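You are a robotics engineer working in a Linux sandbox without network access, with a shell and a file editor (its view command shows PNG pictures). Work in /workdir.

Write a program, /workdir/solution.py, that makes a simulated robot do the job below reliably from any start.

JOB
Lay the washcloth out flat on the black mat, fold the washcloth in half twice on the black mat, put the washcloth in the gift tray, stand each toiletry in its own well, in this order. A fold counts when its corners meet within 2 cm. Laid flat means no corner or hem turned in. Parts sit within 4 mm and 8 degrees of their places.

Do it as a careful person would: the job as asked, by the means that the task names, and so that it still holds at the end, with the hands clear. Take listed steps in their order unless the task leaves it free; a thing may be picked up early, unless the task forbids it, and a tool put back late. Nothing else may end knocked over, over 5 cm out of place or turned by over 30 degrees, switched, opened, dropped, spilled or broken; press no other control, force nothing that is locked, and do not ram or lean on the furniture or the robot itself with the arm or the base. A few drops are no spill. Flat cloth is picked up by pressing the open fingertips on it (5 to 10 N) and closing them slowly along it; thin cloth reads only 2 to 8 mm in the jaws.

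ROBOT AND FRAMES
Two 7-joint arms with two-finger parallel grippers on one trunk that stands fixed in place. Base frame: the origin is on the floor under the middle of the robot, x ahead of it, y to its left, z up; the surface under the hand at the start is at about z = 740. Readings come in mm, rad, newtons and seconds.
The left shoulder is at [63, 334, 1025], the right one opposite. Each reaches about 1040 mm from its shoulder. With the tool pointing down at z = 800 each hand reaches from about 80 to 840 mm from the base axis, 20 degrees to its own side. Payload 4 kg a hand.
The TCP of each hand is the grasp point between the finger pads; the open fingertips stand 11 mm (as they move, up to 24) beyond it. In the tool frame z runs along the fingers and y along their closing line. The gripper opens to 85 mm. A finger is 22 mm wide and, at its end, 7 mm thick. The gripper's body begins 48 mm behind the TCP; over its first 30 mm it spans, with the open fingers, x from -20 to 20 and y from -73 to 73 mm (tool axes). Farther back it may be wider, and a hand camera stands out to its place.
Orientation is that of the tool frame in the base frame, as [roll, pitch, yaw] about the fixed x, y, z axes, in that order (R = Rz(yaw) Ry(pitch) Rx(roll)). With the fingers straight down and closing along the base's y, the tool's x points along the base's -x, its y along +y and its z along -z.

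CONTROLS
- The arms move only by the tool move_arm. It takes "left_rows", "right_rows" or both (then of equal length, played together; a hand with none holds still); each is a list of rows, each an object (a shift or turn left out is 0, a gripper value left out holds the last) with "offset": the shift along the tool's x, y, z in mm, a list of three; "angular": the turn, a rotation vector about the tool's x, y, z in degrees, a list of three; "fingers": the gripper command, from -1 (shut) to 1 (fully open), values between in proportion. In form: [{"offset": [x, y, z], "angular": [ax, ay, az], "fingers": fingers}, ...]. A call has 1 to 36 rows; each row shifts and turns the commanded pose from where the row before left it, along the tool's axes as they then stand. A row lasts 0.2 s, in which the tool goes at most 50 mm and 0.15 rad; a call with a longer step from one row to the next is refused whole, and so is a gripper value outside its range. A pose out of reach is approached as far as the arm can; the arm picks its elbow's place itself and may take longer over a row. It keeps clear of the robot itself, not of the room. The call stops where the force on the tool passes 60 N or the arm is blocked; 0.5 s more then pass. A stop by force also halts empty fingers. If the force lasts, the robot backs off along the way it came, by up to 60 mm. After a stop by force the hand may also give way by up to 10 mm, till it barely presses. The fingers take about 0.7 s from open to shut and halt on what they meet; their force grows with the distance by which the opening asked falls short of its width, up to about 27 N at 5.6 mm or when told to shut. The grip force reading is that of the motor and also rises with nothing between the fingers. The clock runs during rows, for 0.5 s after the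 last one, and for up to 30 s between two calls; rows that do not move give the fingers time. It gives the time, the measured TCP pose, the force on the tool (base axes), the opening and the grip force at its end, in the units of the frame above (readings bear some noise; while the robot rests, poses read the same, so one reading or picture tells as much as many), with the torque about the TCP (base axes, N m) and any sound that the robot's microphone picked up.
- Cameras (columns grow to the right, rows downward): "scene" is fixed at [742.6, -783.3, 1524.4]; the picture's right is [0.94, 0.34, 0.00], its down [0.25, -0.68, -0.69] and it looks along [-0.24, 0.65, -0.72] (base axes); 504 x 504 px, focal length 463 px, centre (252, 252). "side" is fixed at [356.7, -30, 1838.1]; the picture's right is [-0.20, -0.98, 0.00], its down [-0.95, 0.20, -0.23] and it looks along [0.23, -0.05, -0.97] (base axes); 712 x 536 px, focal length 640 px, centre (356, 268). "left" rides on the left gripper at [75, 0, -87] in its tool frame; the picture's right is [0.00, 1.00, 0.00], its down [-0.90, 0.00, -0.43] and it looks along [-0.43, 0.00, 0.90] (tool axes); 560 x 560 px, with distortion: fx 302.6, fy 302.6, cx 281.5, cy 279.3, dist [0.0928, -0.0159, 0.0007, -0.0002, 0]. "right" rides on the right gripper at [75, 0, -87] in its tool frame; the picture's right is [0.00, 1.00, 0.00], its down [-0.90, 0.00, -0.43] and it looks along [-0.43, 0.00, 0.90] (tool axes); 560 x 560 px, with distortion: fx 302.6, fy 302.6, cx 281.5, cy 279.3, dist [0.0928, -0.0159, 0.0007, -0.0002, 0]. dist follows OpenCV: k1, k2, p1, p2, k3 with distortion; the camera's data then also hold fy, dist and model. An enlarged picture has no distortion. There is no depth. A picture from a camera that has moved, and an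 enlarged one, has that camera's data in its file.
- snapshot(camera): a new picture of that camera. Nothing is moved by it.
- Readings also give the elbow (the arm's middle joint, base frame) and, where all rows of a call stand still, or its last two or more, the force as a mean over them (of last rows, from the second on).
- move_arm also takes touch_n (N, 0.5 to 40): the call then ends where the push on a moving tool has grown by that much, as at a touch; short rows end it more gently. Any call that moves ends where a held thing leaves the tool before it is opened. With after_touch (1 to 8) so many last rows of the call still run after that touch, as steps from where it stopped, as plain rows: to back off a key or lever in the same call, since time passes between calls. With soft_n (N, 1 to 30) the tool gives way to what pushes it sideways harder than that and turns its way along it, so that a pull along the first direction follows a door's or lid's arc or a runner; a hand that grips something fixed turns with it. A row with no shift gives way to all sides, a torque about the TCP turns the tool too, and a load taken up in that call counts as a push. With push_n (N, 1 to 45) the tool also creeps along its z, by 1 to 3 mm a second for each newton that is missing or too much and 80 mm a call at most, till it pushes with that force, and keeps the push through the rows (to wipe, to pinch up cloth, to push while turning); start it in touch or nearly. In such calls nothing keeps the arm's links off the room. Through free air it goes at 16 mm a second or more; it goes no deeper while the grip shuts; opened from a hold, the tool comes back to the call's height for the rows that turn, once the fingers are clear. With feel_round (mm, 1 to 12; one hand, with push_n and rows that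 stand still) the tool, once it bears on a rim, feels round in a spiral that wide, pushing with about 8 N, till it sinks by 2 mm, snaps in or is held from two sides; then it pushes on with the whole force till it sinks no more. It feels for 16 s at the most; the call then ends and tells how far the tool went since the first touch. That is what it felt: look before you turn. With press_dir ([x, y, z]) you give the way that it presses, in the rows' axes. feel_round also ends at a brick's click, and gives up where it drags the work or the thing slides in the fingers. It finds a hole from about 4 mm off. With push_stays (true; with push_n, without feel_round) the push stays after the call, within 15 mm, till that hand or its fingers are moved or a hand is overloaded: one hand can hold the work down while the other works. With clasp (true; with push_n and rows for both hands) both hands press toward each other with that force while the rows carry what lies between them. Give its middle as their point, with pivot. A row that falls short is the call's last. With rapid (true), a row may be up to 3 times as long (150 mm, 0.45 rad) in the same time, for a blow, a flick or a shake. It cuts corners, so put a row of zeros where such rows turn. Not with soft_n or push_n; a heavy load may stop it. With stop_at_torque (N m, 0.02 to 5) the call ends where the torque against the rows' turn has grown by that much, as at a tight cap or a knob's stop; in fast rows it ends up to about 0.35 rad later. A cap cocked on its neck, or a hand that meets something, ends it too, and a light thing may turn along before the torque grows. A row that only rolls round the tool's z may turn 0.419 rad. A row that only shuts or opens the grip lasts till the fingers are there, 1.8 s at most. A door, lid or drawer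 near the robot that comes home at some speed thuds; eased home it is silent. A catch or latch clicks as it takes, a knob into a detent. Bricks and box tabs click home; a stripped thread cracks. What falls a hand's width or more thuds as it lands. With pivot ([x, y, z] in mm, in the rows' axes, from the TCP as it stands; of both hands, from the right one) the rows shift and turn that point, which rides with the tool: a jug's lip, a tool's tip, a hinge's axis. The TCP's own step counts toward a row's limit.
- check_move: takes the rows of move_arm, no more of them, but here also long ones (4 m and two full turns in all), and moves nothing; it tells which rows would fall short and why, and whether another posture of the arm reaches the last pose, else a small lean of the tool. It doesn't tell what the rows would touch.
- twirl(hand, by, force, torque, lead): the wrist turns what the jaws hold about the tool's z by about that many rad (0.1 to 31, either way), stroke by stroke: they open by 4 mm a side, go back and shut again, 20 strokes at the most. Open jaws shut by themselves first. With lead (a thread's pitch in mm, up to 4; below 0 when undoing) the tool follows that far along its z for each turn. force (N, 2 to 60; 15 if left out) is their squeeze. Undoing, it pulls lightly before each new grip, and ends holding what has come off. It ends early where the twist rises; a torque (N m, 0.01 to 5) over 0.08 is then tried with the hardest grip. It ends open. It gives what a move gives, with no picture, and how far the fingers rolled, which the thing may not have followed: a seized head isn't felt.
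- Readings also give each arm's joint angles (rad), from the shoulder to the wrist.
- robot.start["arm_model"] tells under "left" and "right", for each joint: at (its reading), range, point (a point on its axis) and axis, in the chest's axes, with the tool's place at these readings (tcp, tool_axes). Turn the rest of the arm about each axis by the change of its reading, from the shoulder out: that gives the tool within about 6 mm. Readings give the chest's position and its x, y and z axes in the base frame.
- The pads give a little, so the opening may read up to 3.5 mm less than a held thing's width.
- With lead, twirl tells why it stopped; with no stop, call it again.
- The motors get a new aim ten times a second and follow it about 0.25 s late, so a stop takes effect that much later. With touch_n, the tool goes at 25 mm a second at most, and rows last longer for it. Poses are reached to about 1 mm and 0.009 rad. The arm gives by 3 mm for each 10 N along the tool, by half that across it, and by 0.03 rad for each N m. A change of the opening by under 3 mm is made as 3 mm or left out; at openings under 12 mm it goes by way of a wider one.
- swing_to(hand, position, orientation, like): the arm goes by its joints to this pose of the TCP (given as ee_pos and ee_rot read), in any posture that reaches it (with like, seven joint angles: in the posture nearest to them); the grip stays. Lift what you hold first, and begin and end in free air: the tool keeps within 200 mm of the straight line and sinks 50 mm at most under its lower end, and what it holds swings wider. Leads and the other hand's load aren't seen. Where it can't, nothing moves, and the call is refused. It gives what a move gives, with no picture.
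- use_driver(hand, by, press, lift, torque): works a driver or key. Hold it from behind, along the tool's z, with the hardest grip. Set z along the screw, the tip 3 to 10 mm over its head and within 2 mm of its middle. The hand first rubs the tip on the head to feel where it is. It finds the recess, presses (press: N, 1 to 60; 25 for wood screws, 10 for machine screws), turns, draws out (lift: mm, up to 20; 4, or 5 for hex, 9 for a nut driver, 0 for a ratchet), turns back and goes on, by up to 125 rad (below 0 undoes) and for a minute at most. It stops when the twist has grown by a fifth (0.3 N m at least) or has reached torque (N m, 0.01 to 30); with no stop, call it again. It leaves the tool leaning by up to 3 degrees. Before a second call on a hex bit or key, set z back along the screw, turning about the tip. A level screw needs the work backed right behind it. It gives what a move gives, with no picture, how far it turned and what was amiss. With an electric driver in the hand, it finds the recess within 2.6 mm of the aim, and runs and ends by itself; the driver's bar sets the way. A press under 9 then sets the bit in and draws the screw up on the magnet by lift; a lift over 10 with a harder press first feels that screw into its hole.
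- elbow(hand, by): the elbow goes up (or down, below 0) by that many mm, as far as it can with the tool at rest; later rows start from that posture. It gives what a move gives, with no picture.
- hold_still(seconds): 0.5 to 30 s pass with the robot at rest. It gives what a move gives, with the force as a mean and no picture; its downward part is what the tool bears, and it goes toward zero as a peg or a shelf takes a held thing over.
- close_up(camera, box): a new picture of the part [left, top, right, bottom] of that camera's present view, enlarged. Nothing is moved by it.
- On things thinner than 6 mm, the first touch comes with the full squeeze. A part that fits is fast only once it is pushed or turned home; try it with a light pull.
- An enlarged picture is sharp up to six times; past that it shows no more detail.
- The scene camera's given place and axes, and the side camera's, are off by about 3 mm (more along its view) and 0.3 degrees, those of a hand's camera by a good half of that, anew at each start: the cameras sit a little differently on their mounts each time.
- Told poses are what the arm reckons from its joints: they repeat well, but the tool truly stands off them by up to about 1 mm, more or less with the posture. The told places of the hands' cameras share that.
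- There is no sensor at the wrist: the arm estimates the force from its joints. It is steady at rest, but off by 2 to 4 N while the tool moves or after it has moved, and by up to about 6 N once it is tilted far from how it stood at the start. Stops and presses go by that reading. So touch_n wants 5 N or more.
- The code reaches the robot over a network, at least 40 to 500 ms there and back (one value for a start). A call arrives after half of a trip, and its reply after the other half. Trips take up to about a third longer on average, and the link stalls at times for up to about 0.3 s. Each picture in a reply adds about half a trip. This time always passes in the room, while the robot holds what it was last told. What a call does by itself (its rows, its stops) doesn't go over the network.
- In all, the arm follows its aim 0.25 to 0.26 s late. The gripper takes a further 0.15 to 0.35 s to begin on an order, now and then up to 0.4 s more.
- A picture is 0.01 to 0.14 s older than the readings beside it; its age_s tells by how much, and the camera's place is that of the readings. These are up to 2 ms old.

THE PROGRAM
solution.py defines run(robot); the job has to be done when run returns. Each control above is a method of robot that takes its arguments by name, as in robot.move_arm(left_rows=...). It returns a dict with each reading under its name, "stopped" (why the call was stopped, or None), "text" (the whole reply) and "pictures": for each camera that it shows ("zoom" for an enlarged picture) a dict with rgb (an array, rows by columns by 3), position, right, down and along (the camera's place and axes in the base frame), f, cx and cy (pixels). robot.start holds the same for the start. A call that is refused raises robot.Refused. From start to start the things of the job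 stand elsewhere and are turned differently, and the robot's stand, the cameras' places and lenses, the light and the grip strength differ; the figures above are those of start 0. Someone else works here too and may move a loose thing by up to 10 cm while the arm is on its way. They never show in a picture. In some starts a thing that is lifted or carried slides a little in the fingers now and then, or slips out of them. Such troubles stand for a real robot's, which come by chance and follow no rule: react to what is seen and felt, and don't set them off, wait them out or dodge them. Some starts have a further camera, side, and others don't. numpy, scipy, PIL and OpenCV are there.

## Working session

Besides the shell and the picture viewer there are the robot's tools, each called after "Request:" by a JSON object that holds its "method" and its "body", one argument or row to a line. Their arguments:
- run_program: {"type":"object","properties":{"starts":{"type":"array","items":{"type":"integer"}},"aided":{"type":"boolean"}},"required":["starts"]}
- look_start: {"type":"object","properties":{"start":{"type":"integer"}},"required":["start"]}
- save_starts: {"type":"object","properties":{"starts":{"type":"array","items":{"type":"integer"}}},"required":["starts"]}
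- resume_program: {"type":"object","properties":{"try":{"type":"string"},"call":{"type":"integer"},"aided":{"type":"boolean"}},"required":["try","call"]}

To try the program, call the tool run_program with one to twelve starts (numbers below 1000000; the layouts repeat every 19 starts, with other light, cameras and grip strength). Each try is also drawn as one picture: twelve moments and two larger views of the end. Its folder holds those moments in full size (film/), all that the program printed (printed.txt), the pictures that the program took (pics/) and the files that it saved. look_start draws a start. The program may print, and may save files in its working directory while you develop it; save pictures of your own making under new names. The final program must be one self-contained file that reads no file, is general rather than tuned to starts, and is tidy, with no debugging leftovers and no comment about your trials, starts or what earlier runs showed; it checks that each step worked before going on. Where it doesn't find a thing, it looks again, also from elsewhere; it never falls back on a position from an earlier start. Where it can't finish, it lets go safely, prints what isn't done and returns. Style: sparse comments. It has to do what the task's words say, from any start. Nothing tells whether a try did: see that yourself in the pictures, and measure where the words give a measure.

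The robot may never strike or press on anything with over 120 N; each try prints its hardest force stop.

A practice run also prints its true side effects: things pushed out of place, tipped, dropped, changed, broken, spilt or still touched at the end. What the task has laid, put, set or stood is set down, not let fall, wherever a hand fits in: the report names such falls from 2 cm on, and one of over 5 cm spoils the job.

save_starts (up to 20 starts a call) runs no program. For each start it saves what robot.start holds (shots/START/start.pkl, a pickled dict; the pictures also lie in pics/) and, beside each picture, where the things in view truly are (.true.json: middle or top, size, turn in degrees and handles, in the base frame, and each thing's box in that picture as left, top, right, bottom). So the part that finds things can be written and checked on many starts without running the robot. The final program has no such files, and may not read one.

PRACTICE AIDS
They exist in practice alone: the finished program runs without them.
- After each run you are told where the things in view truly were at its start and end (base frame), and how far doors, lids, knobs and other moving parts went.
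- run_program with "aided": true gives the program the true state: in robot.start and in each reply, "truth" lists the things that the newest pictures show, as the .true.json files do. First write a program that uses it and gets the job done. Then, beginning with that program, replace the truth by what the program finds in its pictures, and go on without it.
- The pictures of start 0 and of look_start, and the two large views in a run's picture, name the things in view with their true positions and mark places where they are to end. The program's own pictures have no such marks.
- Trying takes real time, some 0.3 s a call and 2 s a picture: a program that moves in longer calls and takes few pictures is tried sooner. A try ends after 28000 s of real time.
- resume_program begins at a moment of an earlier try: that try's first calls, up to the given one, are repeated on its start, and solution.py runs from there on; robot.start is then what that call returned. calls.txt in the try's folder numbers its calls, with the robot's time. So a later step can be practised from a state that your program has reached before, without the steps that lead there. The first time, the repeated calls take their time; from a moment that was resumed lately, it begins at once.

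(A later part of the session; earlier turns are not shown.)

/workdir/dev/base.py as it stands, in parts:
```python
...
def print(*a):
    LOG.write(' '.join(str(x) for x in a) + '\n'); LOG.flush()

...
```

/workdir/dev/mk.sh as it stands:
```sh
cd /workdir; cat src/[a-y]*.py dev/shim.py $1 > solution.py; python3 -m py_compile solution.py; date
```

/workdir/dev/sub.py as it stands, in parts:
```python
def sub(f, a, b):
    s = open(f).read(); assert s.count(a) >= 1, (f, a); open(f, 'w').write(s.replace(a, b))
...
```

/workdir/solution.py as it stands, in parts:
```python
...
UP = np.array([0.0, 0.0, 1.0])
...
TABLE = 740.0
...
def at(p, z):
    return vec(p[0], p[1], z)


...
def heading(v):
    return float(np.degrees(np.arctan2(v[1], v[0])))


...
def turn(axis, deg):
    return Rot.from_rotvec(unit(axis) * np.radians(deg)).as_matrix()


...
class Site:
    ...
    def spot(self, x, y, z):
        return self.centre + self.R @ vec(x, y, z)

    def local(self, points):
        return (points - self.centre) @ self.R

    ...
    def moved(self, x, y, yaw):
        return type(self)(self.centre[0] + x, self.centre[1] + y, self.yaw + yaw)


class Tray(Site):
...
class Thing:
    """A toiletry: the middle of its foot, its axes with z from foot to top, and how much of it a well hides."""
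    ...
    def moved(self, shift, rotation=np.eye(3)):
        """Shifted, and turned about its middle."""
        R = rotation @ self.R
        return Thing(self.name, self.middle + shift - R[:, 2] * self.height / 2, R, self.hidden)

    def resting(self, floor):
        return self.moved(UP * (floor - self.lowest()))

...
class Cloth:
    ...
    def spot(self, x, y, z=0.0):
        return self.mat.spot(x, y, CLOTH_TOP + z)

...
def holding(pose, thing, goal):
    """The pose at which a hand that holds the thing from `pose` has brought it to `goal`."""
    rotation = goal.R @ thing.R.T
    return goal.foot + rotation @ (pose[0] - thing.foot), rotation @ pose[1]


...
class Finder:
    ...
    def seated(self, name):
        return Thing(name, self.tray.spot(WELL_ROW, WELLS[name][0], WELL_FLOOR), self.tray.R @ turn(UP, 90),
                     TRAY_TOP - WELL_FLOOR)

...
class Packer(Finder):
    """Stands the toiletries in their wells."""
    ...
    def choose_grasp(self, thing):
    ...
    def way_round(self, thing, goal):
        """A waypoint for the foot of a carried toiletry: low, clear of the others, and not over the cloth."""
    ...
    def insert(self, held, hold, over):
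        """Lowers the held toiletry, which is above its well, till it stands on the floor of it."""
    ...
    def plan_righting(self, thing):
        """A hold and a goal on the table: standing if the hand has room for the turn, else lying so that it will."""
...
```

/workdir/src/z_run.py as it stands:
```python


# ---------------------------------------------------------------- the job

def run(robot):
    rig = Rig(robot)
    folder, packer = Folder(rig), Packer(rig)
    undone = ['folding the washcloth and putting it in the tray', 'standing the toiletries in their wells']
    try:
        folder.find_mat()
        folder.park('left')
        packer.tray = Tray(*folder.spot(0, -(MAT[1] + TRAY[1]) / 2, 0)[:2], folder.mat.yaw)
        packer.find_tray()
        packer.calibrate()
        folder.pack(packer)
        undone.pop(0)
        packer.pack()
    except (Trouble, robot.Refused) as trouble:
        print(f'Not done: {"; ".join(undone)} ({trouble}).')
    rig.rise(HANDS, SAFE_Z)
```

```bash
cd /workdir && cat src/b_clothvis.py src/c_trayvis.py; sh dev/mk.sh src/z_run.py; nproc; uptime
```

```text
# ---------------------------------------------------------------- seeing the cloth

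MAT = vec(360, 380)
MAT_TOP = TABLE + 2
CLOTH = 280.0
CLOTH_TOP = MAT_TOP + 3.5


def chroma(rgb):
    """Log ratios of red and of blue to green."""
    c = np.log(rgb.astype(np.float32) + 4)
    return c[..., 0] - c[..., 1], c[..., 2] - c[..., 1]


def largest(mask):
    labels, n = ndimage.label(mask)
    return labels == 1 + np.argmax(np.bincount(labels.ravel())[1:]) if n else mask


def border(mask):
    found = cv2.findContours(mask.astype(np.uint8), cv2.RETR_EXTERNAL, cv2.CHAIN_APPROX_NONE)[0]
    return max(found, key=cv2.contourArea)[:, 0].astype(float)


def area(outline):
    return cv2.contourArea(outline[:, :2].astype(np.float32), oriented=True)


def balanced(view, blur=0.8):
    """The picture, smoothed, with the colour cast of its grey parts taken out."""
    rgb = cv2.GaussianBlur(view.rgb.astype(np.float32), (0, 0), blur)
    red, blue = chroma(rgb)
    grey = (np.abs(red) < 0.14) & (np.abs(blue) < 0.18) & (rgb.max(2) < 240) & (rgb[..., 1] > 30)
    if grey.sum() > 500:
        rgb *= np.exp(-vec(np.median(red[grey]), 0, np.median(blue[grey]))).astype(np.float32)
    return rgb


def pink_mask(view):
    rgb = balanced(view)
    red, blue = chroma(rgb)
    excess = rgb[..., 0] - rgb[..., 1]
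    core = largest(ndimage.binary_opening((red > 0.18) & (blue > -0.03) & (blue < 0.75 * red) & (excess > 20)))
    if core.sum() < 150:
        return None
    pale = (rgb[..., 0] > 190) & (excess > 16) & (blue > 0.015)
    mask = (excess > 0.42 * np.median(excess[core])) & (red > 0.12) & (blue > -0.14) | pale
    return ndimage.binary_fill_holes(ndimage.binary_propagation(core & mask, mask=mask))


def cloth_outline(view, z):
    """The cloth's outline on the plane at height z: anticlockwise, a point for each millimetre."""
    mask = pink_mask(view)
    if mask is None:
        return None
    line = view.on_plane(ndimage.gaussian_filter1d(border(mask), 1.0, axis=0, mode='wrap'), z)
    line = line if area(line) > 0 else line[::-1]
    line = np.vstack([line, line[:1]])
    run = np.r_[0, np.cumsum(np.linalg.norm(np.diff(line, axis=0), axis=1))]
    if not 200 < run[-1] < 4000:
        return None
    return np.column_stack([np.interp(np.arange(int(run[-1])), run, line[:, k]) for k in range(3)])


def middle(outline):
    m = cv2.moments(outline[:, :2].astype(np.float32))
    return vec(m['m10'] / m['m00'], m['m01'] / m['m00'], outline[0, 2])


class Corner:
    """A sharp, roughly square tip of an outline."""

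    def __init__(self, outline, index):
        self.score = 0.0
        sides, anchors, self.lengths = [], [], []
        for way in (1, -1):
            run = outline[(index + way * np.arange(260)) % len(outline)]
            anchor = run[4:17].mean(0)
            side = unit(run[11:17].mean(0) - run[4:10].mean(0))
            chords = run[8:] - run[:-8]
            bent = chords[4:] @ side < 0.8 * np.linalg.norm(chords[4:], axis=1)
            self.lengths.append(8 + (np.argmax(bent) if bent.any() else len(bent)))
            sides.append(side)
            anchors.append(anchor)
        self.sides = sides
        self.angle = np.degrees(np.arccos(np.clip(sides[0] @ sides[1], -1, 1)))
        self.inward = unit(sides[0] + sides[1])
        along = np.linalg.lstsq(np.column_stack([sides[0], -sides[1]]), anchors[1] - anchors[0], rcond=None)[0]
        self.point = anchors[0] + along[0] * sides[0]
        half = np.radians(self.angle / 2)
        self.radius = norm(self.point - outline[index]) * np.sin(half) / max(1 - np.sin(half), 0.05)


def bends(outline, span, least):
    ahead, behind = np.roll(outline, -span, 0) - outline, outline - np.roll(outline, span, 0)
    bend = np.degrees(np.arctan2(np.cross(behind, ahead)[:, 2], (ahead * behind).sum(1)))
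    return np.flatnonzero((bend > least) & (bend == ndimage.maximum_filter1d(bend, 3 * span, mode='wrap')))


def sharp_corners(outline):
    found = [Corner(outline, i) for i in bends(outline, 7, 45)]
    return [c for c in found if 55 < c.angle < 112 and c.radius < 6.5]


def meet(origins, directions):
    """The point nearest to several rays, and by how much they miss it."""
    across = [np.eye(3) - np.outer(d, d) for d in map(unit, directions)]
    point = np.linalg.solve(sum(across), sum(A @ o for A, o in zip(across, origins)))
    return point, max(norm(A @ (point - o)) for A, o in zip(across, origins))


def lying_corners(views, z):
    """Corners seen from two places, with their true heights, the most open first."""
    outlines = [cloth_outline(view, z) for view in views]
    if any(outline is None for outline in outlines):
        return []
    first, second = map(sharp_corners, outlines)
    found = []
    for a in first:
        for b in second:
            if norm(a.point - b.point) < 12 and a.inward @ b.inward > 0.9:
                origins = [view.origin for view in views]
                point, miss = meet(origins, [a.point - origins[0], b.point - origins[1]])
                if miss < 2.5:
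                    best = max(a, b, key=lambda c: min(c.lengths))
                    best.height = point[2] - z
                    best.point = at(point, z)
                    best.score = (min(70, *best.lengths) + 0.1 * min(100, max(best.lengths))
                                  - 4 * max(0, abs(best.height) - 4) - 1.5 * max(0, abs(a.angle + b.angle - 180) / 2 - 8)
                                  - 6 * max(0, (a.radius + b.radius) / 2 - 3.5))
                    found.append(best)
    return sorted(found, key=lambda c: -c.score)


def box_round(points):
    """The centre, the two sides and the turn (within 45 degrees) of the smallest rectangle round the points."""
    centre, sides, yaw = cv2.minAreaRect(points[:, :2].astype(np.float32))
    if abs(wrap(yaw, 180)) > 45:
        sides = sides[::-1]
    return vec(*centre, points[0, 2]), vec(*sides), wrap(yaw, 90)


def mat_box(view):
    """The rectangle round the dark patch that the cloth lies on."""
    rgb = balanced(view, 1.2)
    red, blue = chroma(rgb)
    clear = np.broadcast_to(np.arange(len(rgb))[:, None] < view.centre[1] + 0.12 * view.focal[1], red.shape)
    grey = (np.abs(red) < 0.2) & (np.abs(blue) < 0.22) & clear
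    level = cv2.threshold(np.uint8(16 * np.sqrt(rgb[..., 1][grey])), 0, 255, cv2.THRESH_OTSU)[0]
    dark = grey & (16 * np.sqrt(rgb[..., 1]) < level)
    cloth = pink_mask(view)
    if cloth is not None:
        dark |= ndimage.binary_dilation(cloth, iterations=3) & clear
    patch = largest(ndimage.binary_opening(ndimage.binary_fill_holes(dark), iterations=4))
    patch &= grey
    if patch.sum() < 2000:
        return None
    return box_round(view.on_plane(cv2.convexHull(np.argwhere(patch)[:, ::-1].astype(np.int32))[:, 0], MAT_TOP))


def flat_corners(outline):
    """The four corners, from the far left one anticlockwise, if the outline is that of the cloth lying flat."""
    centre, sides, yaw = box_round(outline)
    if np.abs(sides - CLOTH).max() > 18:
        return None
    tips = [int(np.argmax(outline @ toward(yaw + a))) for a in (45, 135, 225, 315)]
    points = outline[tips]
    spans = np.linalg.norm(points - np.roll(points, 1, 0), axis=1)
    diagonals = np.linalg.norm(points[:2] - points[2:], axis=1) / np.sqrt(2)
    log('FLAT', area(outline) / CLOTH ** 2, spans, diagonals)  # DEV
    if area(outline) < 0.92 * CLOTH ** 2 or spans.min() < CLOTH - 32 or diagonals.min() < CLOTH - 19:
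        return None
    corners = [Corner(outline, tip) for tip in tips]
    for corner, point in zip(corners, points):
        corner.inward = unit(centre - point)
        corner.point = point
    return corners


def outer_corner(outline, way):
    """The corner, toward `way`, of a square that just takes in the tips of all layers there."""
    axes = np.array([toward(way - 45), toward(way + 45)])
    tip = outline[np.argmax(outline @ toward(way))]
    near = outline[np.linalg.norm(outline - tip, axis=1) < 35]
    return tip + ((near - tip) @ axes.T).max(0) @ axes


def top_corner(view, outer, way):
    """The top layer's corner: the innermost place near `outer` from which two edges run off squarely."""
    half = 150
    steps = np.arange(-half, half + 1) / 2
    grid = outer - toward(way) * 40 + steps[:, None, None] * toward(way - 45) + steps[:, None] * toward(way + 45)
    light = np.log(view.sample(view.rgb.astype(np.float32).mean(2), grid) + 10)
    light = np.clip(light - np.median(light[half - 40:half, half - 40:half]), -0.4, 0.4)

    def edges(image):
        slope = ndimage.gaussian_filter(image, (1.5, 3), (1, 0)) - ndimage.gaussian_filter(image, (6, 3), (1, 0))
        return slope / (1.5 * np.median(np.abs(slope[half - 70:half, half - 70:half])) + 1e-5)

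    def rays(image, slant):
        M = cv2.getRotationMatrix2D((half, half), slant, 1)
        turned = cv2.warpAffine(image, M, image.shape, borderMode=cv2.BORDER_REPLICATE)
        run = ndimage.uniform_filter1d(np.clip(edges(turned), -5, 5), 49, 1, origin=24)
        return cv2.warpAffine(np.abs(run), M, image.shape, flags=cv2.INTER_LINEAR | cv2.WARP_INVERSE_MAP)

    def crest(image, i, j):
        profile = np.abs(edges(image)[i - 1:i + 24, j - 20:j - 8].mean(1))
        peaks = (profile == ndimage.maximum_filter1d(profile, 9)) & (profile > 3)
        return i - 1 + np.argmax(peaks) if peaks.any() else i + 4

    first, second = (np.max([rays(image, slant) for slant in range(-24, 25, 3)], 0) for image in (light, light.T))
    found = half - 30 + np.argwhere(np.minimum(first, second.T)[half - 30:half + 75, half - 30:half + 75] > 3.1)
    if not len(found):
        return None
    i, j = found[np.argmin(found.sum(1))]
    return grid[crest(light, i, j), crest(light.T, j, i)]


def looks_folded(outline):
    sides = box_round(outline)[1]
    return sides.min() < 0.65 * CLOTH and area(outline) > 0.83 * sides.prod()


def well_inside(outline, way, depth=32):
    """The point that lies farthest toward `way` among those well within the outline."""
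    contour = outline[::3, :2].astype(np.float32)
    grid = np.array(list(itertools.product(*(np.arange(low, high, 6.0) for low, high in zip(contour.min(0), contour.max(0))))))
    depths = np.array([cv2.pointPolygonTest(contour, tuple(map(float, point)), True) for point in grid])
    deep = grid[depths >= min(depth, depths.max())]
    return at(deep[np.argmax(deep @ toward(way)[:2])], CLOTH_TOP)


def blunt_corners(outline, known):
    """The outline's other tips: folds, and corners that are crumpled or lie on each other."""
    found = []
    for index in bends(outline, 22, 40):
        tip = Corner(outline, index)
        tip.point = outline[index]
        tip.inward = unit(outline[index - 60] + outline[(index + 60) % len(outline)] - 2 * tip.point)
        if all(norm(tip.point - corner.point) > 25 for corner in known):
            found.append(tip)
    return found


def side_pairs(outline, corners):
    """Pairs of corners that a straight side joins, with a merit: over 100 where it is a whole edge."""
    place = {c: np.argmin(np.linalg.norm(outline - c.point, axis=1)) for c in corners}
    pairs = []
    for a, b in itertools.permutations(corners, 2):
        run, chord = (place[b] - place[a]) % len(outline), b.point - a.point
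        if (CLOTH - 50 < run < CLOTH + 40 and 185 < norm(chord) < CLOTH + 10 and min(a.score, b.score) > 42
                and min(a.sides[0] @ unit(chord), -b.sides[1] @ unit(chord)) > 0.5):
            pairs.append((100 + min(a.score, b.score) + 0.2 * norm(chord) - 0.3 * abs(run - CLOTH), a, b))
        elif 175 < norm(chord) < CLOTH + 30 and run < 1.12 * norm(chord):
            pairs.append((0.5 * (a.score + b.score) - 0.2 * abs(run - CLOTH + 10), a, b))
    return sorted(pairs, key=lambda pair: -pair[0])


# ---------------------------------------------------------------- seeing the tray

TRAY = vec(270, 210)
TRAY_TOP = TABLE + 36
TRAY_FLOOR = TABLE + 6
WELL_FLOOR = TABLE + 18
WELL_ROW = 91.7
COMPARTMENT = -40.0
WELLS = {'toner bottle': (79.9, 17), 'cream jar': (30.9, 22), 'soap carton': (-14.2, (25, 13)),
         'serum bottle': (-51.3, 13.5), 'balm stick': (-85.3, 10)}


def ring(size, z, x=0.0, y=0.0, pitch=3.0):
    """Points round a level circle (a radius) or rectangle (two half sides), and their outward normals."""
    if np.isscalar(size):
        normals = np.array([toward(a) for a in np.linspace(0, 360, max(24, int(6.3 * size / pitch)), endpoint=False)])
        return normals * size + vec(x, y, z), normals
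    points, normals = [], []
    for a in (0, 90, 180, 270):
        out, along = toward(a) * at(size, 0), toward(a + 90) * at(size, 0)
        for s in np.linspace(-1, 1, int(2 * norm(along) / pitch) + 2):
            points.append(out + s * along)
            normals.append(toward(a))
    return np.array(points) + vec(x, y, z), np.array(normals)


def tray_edges():
    """The edges of the tray's top face in the tray's own frame, with normals that point off that face."""
    holes = [ring((88, 97), TRAY_TOP, COMPARTMENT, pitch=6)]
    holes += [ring(size, TRAY_TOP - 1, WELL_ROW, y) for y, size in WELLS.values()]
    points, normals = ring(TRAY / 2, TRAY_TOP, pitch=6)
    return np.vstack([points] + [p for p, _ in holes]), np.vstack([normals] + [-n for _, n in holes])


class Site:
    """Where a thing with known edges is. The edges' normals point from their light side to the dark."""

    EDGES = NORMALS = None

    def __init__(self, x, y, yaw):
        self.centre, self.yaw, self.R = vec(x, y, 0), yaw, turn(UP, yaw)

    def spot(self, x, y, z):
        return self.centre + self.R @ vec(x, y, z)

    def local(self, points):
        return (points - self.centre) @ self.R

    def edges(self):
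        return self.centre + self.EDGES @ self.R.T, self.NORMALS @ self.R.T

    def moved(self, x, y, yaw):
        return type(self)(self.centre[0] + x, self.centre[1] + y, self.yaw + yaw)


class Tray(Site):
    EDGES, NORMALS = tray_edges()


class Mat(Site):
    EDGES, NORMALS = ring(MAT / 2, MAT_TOP, pitch=6) * vec(1, -1)[:, None, None]


def search_tray(view, near, reach):
    """The best match for the tray's edges within `reach` of the tray `near`."""
    cell, half = 2.5, 70
    steps = np.arange(-half - int(reach / cell), half + int(reach / cell) + 1) * cell
    grid = near.centre + np.stack(np.broadcast_arrays(steps[:, None], steps, TRAY_TOP), -1)
    light = np.log(view.sample(cv2.GaussianBlur(view.rgb[..., 1].astype(np.float32), (0, 0), 1), grid) + 10)
    slope = np.dstack([ndimage.gaussian_filter(light, 1, order) for order in ((1, 0), (0, 1))])
    slope *= view.inside(view.project(grid), 10)[..., None] / (np.linalg.norm(slope, axis=2, keepdims=True) + 0.02)
    found = []
    for yaw in near.yaw + np.arange(-36, 37, 2):
        points, normals = Tray(0, 0, yaw).edges()
        pattern = np.zeros((2 * half + 1, 2 * half + 1, 2), np.float32)
        np.add.at(pattern, tuple(np.round(points[:, :2].T / cell).astype(int) + half), -normals[:, :2])
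        match = cv2.matchTemplate(slope, pattern, cv2.TM_CCORR)
        i, j = np.unravel_index(match.argmax(), match.shape)
        found.append((match.max(), *grid[i + half, j + half, :2], yaw))
    return Tray(*max(found)[1:])


def trace_edges(view, site, shown, reach):
    """Which of the shown edge points have an edge in the picture within `reach`, and its pixels."""
    points, normals = site.edges()
    wall = ((view.origin - points) * normals).sum(1) / (view.origin[2] - TRAY_TOP) * (TRAY_TOP - TABLE)
    grazed = (wall > 0) & (wall < reach + 1) & (points[:, 2] == TRAY_TOP)
    index = np.flatnonzero(shown & ~grazed & view.inside(view.project(points), 10))
    if not len(index):
        return index, np.zeros((0, 2)), 0.0
    offsets = np.arange(-reach - 2, reach + 2, 0.1)
    lines = points[index, None] + offsets[:, None] * normals[index, None]
    light = view.sample(cv2.GaussianBlur(view.rgb[..., 1].astype(np.float32), (0, 0), 0.8), lines)
    fall = -ndimage.gaussian_filter1d(light, 4, order=1)
    best = 20 + fall[:, 20:-20].argmax(1)
    rows = np.arange(len(index))
    good = (light[rows, best - 18] > 1.05 * light[rows, best + 18] + 2) & (np.abs(offsets[best]) < reach - 0.2)
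    return index[good], view.project(lines[rows, best])[good], good.mean()


def edge_errors(view, site, index, pixels):
    points, normals = (part[index] for part in site.edges())
    return ((view.on_plane(pixels, points[:, 2:]) - points) * normals).sum(1)


def fit_site(view, site, shown, off=5):
    """The site moved onto its edges in the picture, or None if too few of them are there."""
    for reach in (off, 2.5):
        index, pixels, share = trace_edges(view, site, shown, reach)
        if len(index) < 40:
            return None
        fit = optimize.least_squares(lambda v: np.r_[edge_errors(view, site.moved(*v), index, pixels), 0.1 * v],
                                     np.zeros(3), loss='soft_l1', f_scale=0.3)
        site = site.moved(*fit.x)
    log('TRAY', site.centre[:2], site.yaw, len(index), share, np.mean(np.abs(fit.fun) < 1.5), np.median(np.abs(fit.fun)))  # DEV
    return site if share * np.mean(np.abs(fit.fun) < 1.5) > 0.5 else None


def mount_error(sightings):
    """How the camera sits off its told place, from views of a site taken with the hand turned several ways."""
    traces = [trace_edges(view, site, shown, 3)[:2] for view, site, shown in sightings]
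    site = sightings[0][1]

    def errors(v):
        misses = [edge_errors(view.adjusted(v[3:]), site.moved(*v[:3]), *trace)
                  for (view, _, _), trace in zip(sightings, traces)]
        return np.concatenate(misses + [v[3:] * vec(0.3, 0.3, 0.3, 3, 3, 3)])

    fit = optimize.least_squares(errors, np.zeros(9), loss='soft_l1', f_scale=0.3)
    log('MOUNT', str(np.round(fit.x[3:], 2).tolist()), site.moved(*fit.x[:3]).centre, np.median(np.abs(fit.fun)))  # DEV
    return fit.x[3:] if np.median(np.abs(fit.fun)) < 0.4 and norm(fit.x[3:6]) < 10 else None


def colour_cast(view, tray):
    """The chroma of the grey table beside the tray."""
    places = [[tray.spot(x, y, TABLE) for x in range(-120, 180, 10)] for y in range(-240, -130, 10)]
    return np.median(chroma(view.sample(cv2.blur(view.rgb.astype(np.float32), (5, 5)), places)), (1, 2))
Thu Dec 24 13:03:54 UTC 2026
2
 13:03:54 up  4:19,  0 users,  load average: 0.26, 0.47, 0.28
```

```bash
cd /workdir/dev && cat lib.py sub.py ev.py | head -80; cat > t_plan.py <<'E'
import sys,time,os; os.chdir('/tmp'); sys.path.insert(0,'/workdir')
from solution import *
import solution as S
class R: pass
p=Packer(R()); p.tray=Tray(500,-160,3)
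def mk(n,x,y,R): return Thing(n,p.tray.spot(x,y,TABLE),R).resting(TABLE)
p.things={'toner bottle':mk('toner bottle',200,-150,np.eye(3)),'cream jar':mk('cream jar',50,-200,np.eye(3)),'soap carton':mk('soap carton',-100,-190,turn(UP,30)),'serum bottle':mk('serum bottle',280,-60,np.eye(3)),'balm stick':mk('balm stick',120,-250,np.eye(3))}
for n,t in p.things.items():
    t0=time.time(); g=p.choose_grasp(t); v=p.way_round(t,p.seated(n).foot); print(n,heading(g.R[:,0]),g.height,p.tray.local(v),time.time()-t0)
for n in p.things:
  keep=p.things[n]
  for yaw in (0,90,180,270):
    for (x,y) in ((0,-160),(190,-90)):
      t=mk(n,x,y,turn(UP,yaw)@turn((0,1,0),90)); t=t.moved(at(p.tray.spot(x,y,0)-t.middle,0)); p.things[n]=t; t0=time.time()
      try:
        pose,w,goal=p.plan_righting(t); e=holding(pose,t,goal)
        print(n[:4],yaw,x,y,'w',w,'z',pose[1][:,2],'->',e[1][:,2],goal.upright,p.tray.local(goal.middle),'%.1fs'%(time.time()-t0))
      except Trouble as e: print(n,yaw,x,y,e)
  p.things[n]=keep
E
python3 t_plan.py
```

```text
import json,glob,sys,os
import numpy as np,cv2
def load_src(*names):
    g={'P':{},'log':lambda *a:None,'note':lambda *a:None}
    for f in sorted(glob.glob('/workdir/src/*.py')):
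        if not names or os.path.basename(f)[0] in names: exec(compile(open(f).read(),f,'exec'),g)
    return g
def pic(f):
    d=json.load(open(f[:-4]+'.json')); d['rgb']=cv2.imread(f)[...,::-1].copy(); return d
def montage(ims,cols,sz,out='/workdir/dev/v.png'):
    o=[]
    for im in ims:
        k=sz/max(im.shape[:2]); im=cv2.resize(im,None,fx=k,fy=k,interpolation=cv2.INTER_AREA if k<1 else cv2.INTER_CUBIC)
        if im.ndim==2: im=np.dstack([im]*3)
        c=np.zeros((sz,sz,3),np.uint8); c[:im.shape[0],:im.shape[1]]=im[:sz,:sz]; o.append(c)
    while len(o)%cols: o.append(np.zeros((sz,sz,3),np.uint8))
    cv2.imwrite(out,np.vstack([np.hstack(o[i:i+cols]) for i in range(0,len(o),cols)])[...,::-1])
def label(im,t,p=(4,18),s=0.6,c=(255,255,0)):
    p=tuple(int(v) for v in p); cv2.putText(im,t,p,0,s,(0,0,0),3); cv2.putText(im,t,p,0,s,c,1)
def ip(p): return tuple(int(round(v)) for v in p)
def surveys():
    out=[]
    for d in sorted(glob.glob('/workdir/runs/00[89]_start*')+glob.glob('/workdir/runs/010_start*')):
        try: l=open(d+'/log.txt').read().strip().split('\n')[-1]
        except Exception: continue
        if l.startswith('TRUTH'):
            T={t['name']:t for t in eval(l[6:]) if 'centre' in t}
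            out.append((int(d.split('start')[-1]),sorted(glob.glob(d+'/pics/*_right.png'))[-3:],T))
    return sorted(out,key=lambda o:o[0])
def sub(f, a, b):
    s = open(f).read(); assert s.count(a) >= 1, (f, a); open(f, 'w').write(s.replace(a, b))
def cut(f, a, b, new):
    s = open(f).read(); i = s.index(a); j = s.index(b, i) if b else len(s); open(f, 'w').write(s[:i] + new + s[j:])
A,B,C,D,E,F,G=['/workdir/src/'+n for n in ('a_motion.py','b_clothvis.py','c_trayvis.py','d_itemvis.py','e_cloth.py','f_items.py','z_run.py')]
import sys,pickle,glob,numpy as np
np.set_printoptions(precision=1,suppress=True,linewidth=200)
def load(d):
    o=[]
    with open(d+'/d.pkl','rb') as f:
        while 1:
            try: o.append(pickle.load(f))
            except Exception: return o
if __name__=='__main__':
    A=[]
    for d in sorted(glob.glob('/workdir/runs/%s_start*'%sys.argv[1])):
        M=[m for m in load(d) if m['kind']=='miss' and m['hand']=='right']
        for a,b in zip(M,M[1:]):
            ea,eb=(m['pose'][0]-m['goal'][0] for m in (a,b))
            if not a['stopped'] and not b['stopped'] and max(abs(ea).max(),abs(eb).max())<4: A.append((ea,eb))
    A=np.array(A); print(len(A),str(A.std(0).round(2).tolist()),[round(np.corrcoef(A[:,0,k],A[:,1,k])[0,1],2) for k in range(3)])
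def views(d):
    from lib import pic
    fs=[f for f in sorted(glob.glob(d+'/pics/*.png'),key=lambda f:int(f.split('/')[-1].split('_')[0])) if '/000_' not in f]
    import json
    V=[m for m in load(d) if m['kind']=='view']; out=[]; k=0
    for m in V:
        while k<len(fs) and np.linalg.norm(np.array(json.load(open(fs[k][:-4]+'.json'))['position'])-m['origin'])>12: k+=1
        if k<len(fs): m['file']=fs[k]; k+=1; out.append(m)
    return out
toner bottle -135.0 68 [145.9 -35.1 792. ] 0.15509414672851562
cream jar -90.00000000000001 43.34637340750523 [  92. -130.  792.] 0.16679024696350098
soap carton -149.99999999999997 42.44133571364186 [  92. -130.  792.] 0.031767845153808594
serum bottle -134.9342713954182 54 [185.8 -55.6 792. ] 0.14902114868164062
balm stick -90.00000000000001 45.27120552432724 [  92. -130.  792.] 0.16393065452575684Traceback (most recent call last):
  File "/workdir/dev/t_plan.py", line 16, in <module>
    pose,w,goal=p.plan_righting(t); e=holding(pose,t,goal)
                ~~~~~~~~~~~~~~~^^^
  File "/workdir/solution.py", line 1854, in plan_righting
    pitches = [0] * (k < 4) if endwise else [0] * (free > 0) + [90, -90] * (k < 4)
                                            ~~~~^~~~~~~~~~~~
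TypeError: can't multiply sequence by non-int of type 'numpy.bool'
```

```bash
cd /workdir/dev && python3 -c "
from sub import *
sub(F,'[0] * (free > 0) + [90, -90]','[0] * bool(free > 0) + [90, -90]')" && sh mk.sh src/z_run.py && python3 t_plan.py | tail -40
```

```text
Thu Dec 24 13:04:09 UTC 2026
tone 0 0 -160 w 32 z [ 0.  0. -1.] -> [ 0.  0. -1.] False [-50. 250. 758.] 0.1s
tone 0 190 -90 w 32 z [ 0.  0. -1.] -> [ 0.  0. -1.] False [-50. 250. 758.] 0.1s
tone 90 0 -160 w 32 z [-0.  -0.6 -0.8] -> [-0.7  0.4 -0.6] True [-50. 250. 787.] 0.1s
tone 90 190 -90 w 32 z [ 0.  0. -1.] -> [ 0.  0. -1.] False [-50. 250. 758.] 0.1s
tone 180 0 -160 w 32 z [ 0.  0. -1.] -> [ 0.  0. -1.] False [-50. 250. 758.] 0.1s
tone 180 190 -90 w 32 z [ 0.  0. -1.] -> [ 0.  0. -1.] False [-50. 250. 758.] 0.0s
tone 270 0 -160 w 32 z [-0.  -0.5 -0.9] -> [ 0.2 -0.4 -0.9] False [-50. 250. 758.] 0.1s
tone 270 190 -90 w 32 z [ 0.   0.8 -0.6] -> [-0.3  0.5 -0.8] True [-50. 250. 787.] 0.1s
crea 0 0 -160 w 40 z [ 0.  0. -1.] -> [ 0.  0. -1.] False [  50. -225.  761.] 0.2s
crea 0 190 -90 w 40 z [ 0.  0. -1.] -> [ 0.  0. -1.] False [  50. -225.  761.] 0.2s
crea 90 0 -160 w 42 z [-0.  -0.8 -0.6] -> [-0.  -0.6 -0.8] True [ -20. -175.  760.] 0.3s
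crea 90 190 -90 w 42 z [ 0.  0. -1.] -> [ 0.  0. -1.] False [  50. -175.  761.] 0.2s
crea 180 0 -160 w 40 z [-0.  0. -1.] -> [ 0.  0. -1.] False [  50. -225.  761.] 0.2s
crea 180 190 -90 w 40 z [-0.  0. -1.] -> [ 0.  0. -1.] False [-50. 250. 763.] 0.2s
crea 270 0 -160 w 42 z [ 0.   0.6 -0.8] -> [-0.  -0.8 -0.6] True [  50. -225.  760.] 0.3s
crea 270 190 -90 w 42 z [ 0.  0. -1.] -> [ 0.  0. -1.] False [  50. -175.  761.] 0.2s
soap 0 0 -160 w 50 z [ 0.  -0.6 -0.8] -> [ 0.  0. -1.] False [-50.  250.  765.6] 0.1s
soap 0 190 -90 w 50 z [ 0.  0. -1.] -> [ 0.  0. -1.] False [-50. 250. 754.] 0.1s
soap 90 0 -160 w 48 z [-0.  -0.7 -0.7] -> [ 0.   0.7 -0.7] True [ -90. -175.  765.] 0.1s
soap 90 190 -90 w 48 z [ 0.  0. -1.] -> [ 0.  0. -1.] False [-50. 250. 754.] 0.1s
soap 180 0 -160 w 50 z [-0.  -0.6 -0.8] -> [-0. -0. -1.] False [-50.  250.  765.6] 0.1s
soap 180 190 -90 w 50 z [-0.  0. -1.] -> [ 0.  0. -1.] False [-50. 250. 754.] 0.1s
soap 270 0 -160 w 48 z [-0.  -0.6 -0.8] -> [ 0.3 -0.5 -0.8] False [-50. 250. 754.] 0.1s
soap 270 190 -90 w 48 z [ 0.  0. -1.] -> [ 0.  0. -1.] False [-50. 250. 754.] 0.1s
seru 0 0 -160 w 76 z [ 0.  -0.5 -0.9] -> [ 0.  0. -1.] False [-50.  250.  754.5] 0.1s
seru 0 190 -90 w 25.0 z [ 0.  0. -1.] -> [ 0.  0. -1.] False [-50.  250.  754.5] 0.1s
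seru 90 0 -160 w 25.0 z [-0.  -0.6 -0.8] -> [-0.7  0.4 -0.6] True [-50. 250. 780.] 0.1s
seru 90 190 -90 w 25.0 z [-0.  -0.1 -1. ] -> [ 0.  -0.1 -1. ] False [-50.  250.  754.5] 0.1s
seru 180 0 -160 w 76 z [-0.  -0.5 -0.9] -> [ 0.  0. -1.] False [-50.  250.  754.5] 0.1s
seru 180 190 -90 w 25.0 z [ 0.  0. -1.] -> [ 0.  0. -1.] False [-50.  250.  754.5] 0.1s
seru 270 0 -160 w 25.0 z [-0.  -0.5 -0.9] -> [ 0.2 -0.4 -0.9] False [-50.  250.  754.5] 0.1s
seru 270 190 -90 w 25.0 z [-0.  -0.1 -1. ] -> [ 0.  -0.1 -1. ] False [-50.  250.  754.5] 0.1s
balm 0 0 -160 w 18 z [-0.1  0.  -1. ] -> [-0.1  0.  -1. ] False [-50. 250. 751.] 0.1s
balm 0 190 -90 w 18 z [ 0.  0. -1.] -> [ 0.  0. -1.] False [-50. 250. 751.] 0.1s
balm 90 0 -160 w 18 z [-0.  -0.7 -0.7] -> [-0.6  0.4 -0.7] True [-50. 250. 773.] 0.1s
balm 90 190 -90 w 18 z [-0.  -0.1 -1. ] -> [ 0.  -0.1 -1. ] False [-50. 250. 751.] 0.1s
balm 180 0 -160 w 18 z [-0.1  0.  -1. ] -> [-0.   0.1 -1. ] False [-50. 250. 751.] 0.1s
balm 180 190 -90 w 18 z [ 0.  0. -1.] -> [ 0.  0. -1.] False [-50. 250. 751.] 0.1s
balm 270 0 -160 w 18 z [-0.  -0.5 -0.9] -> [ 0.4 -0.2 -0.9] False [-50. 250. 751.] 0.1s
balm 270 190 -90 w 18 z [-0.  -0.1 -1. ] -> [ 0.1 -0.  -1. ] False [-50. 250. 751.] 0.1s
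```

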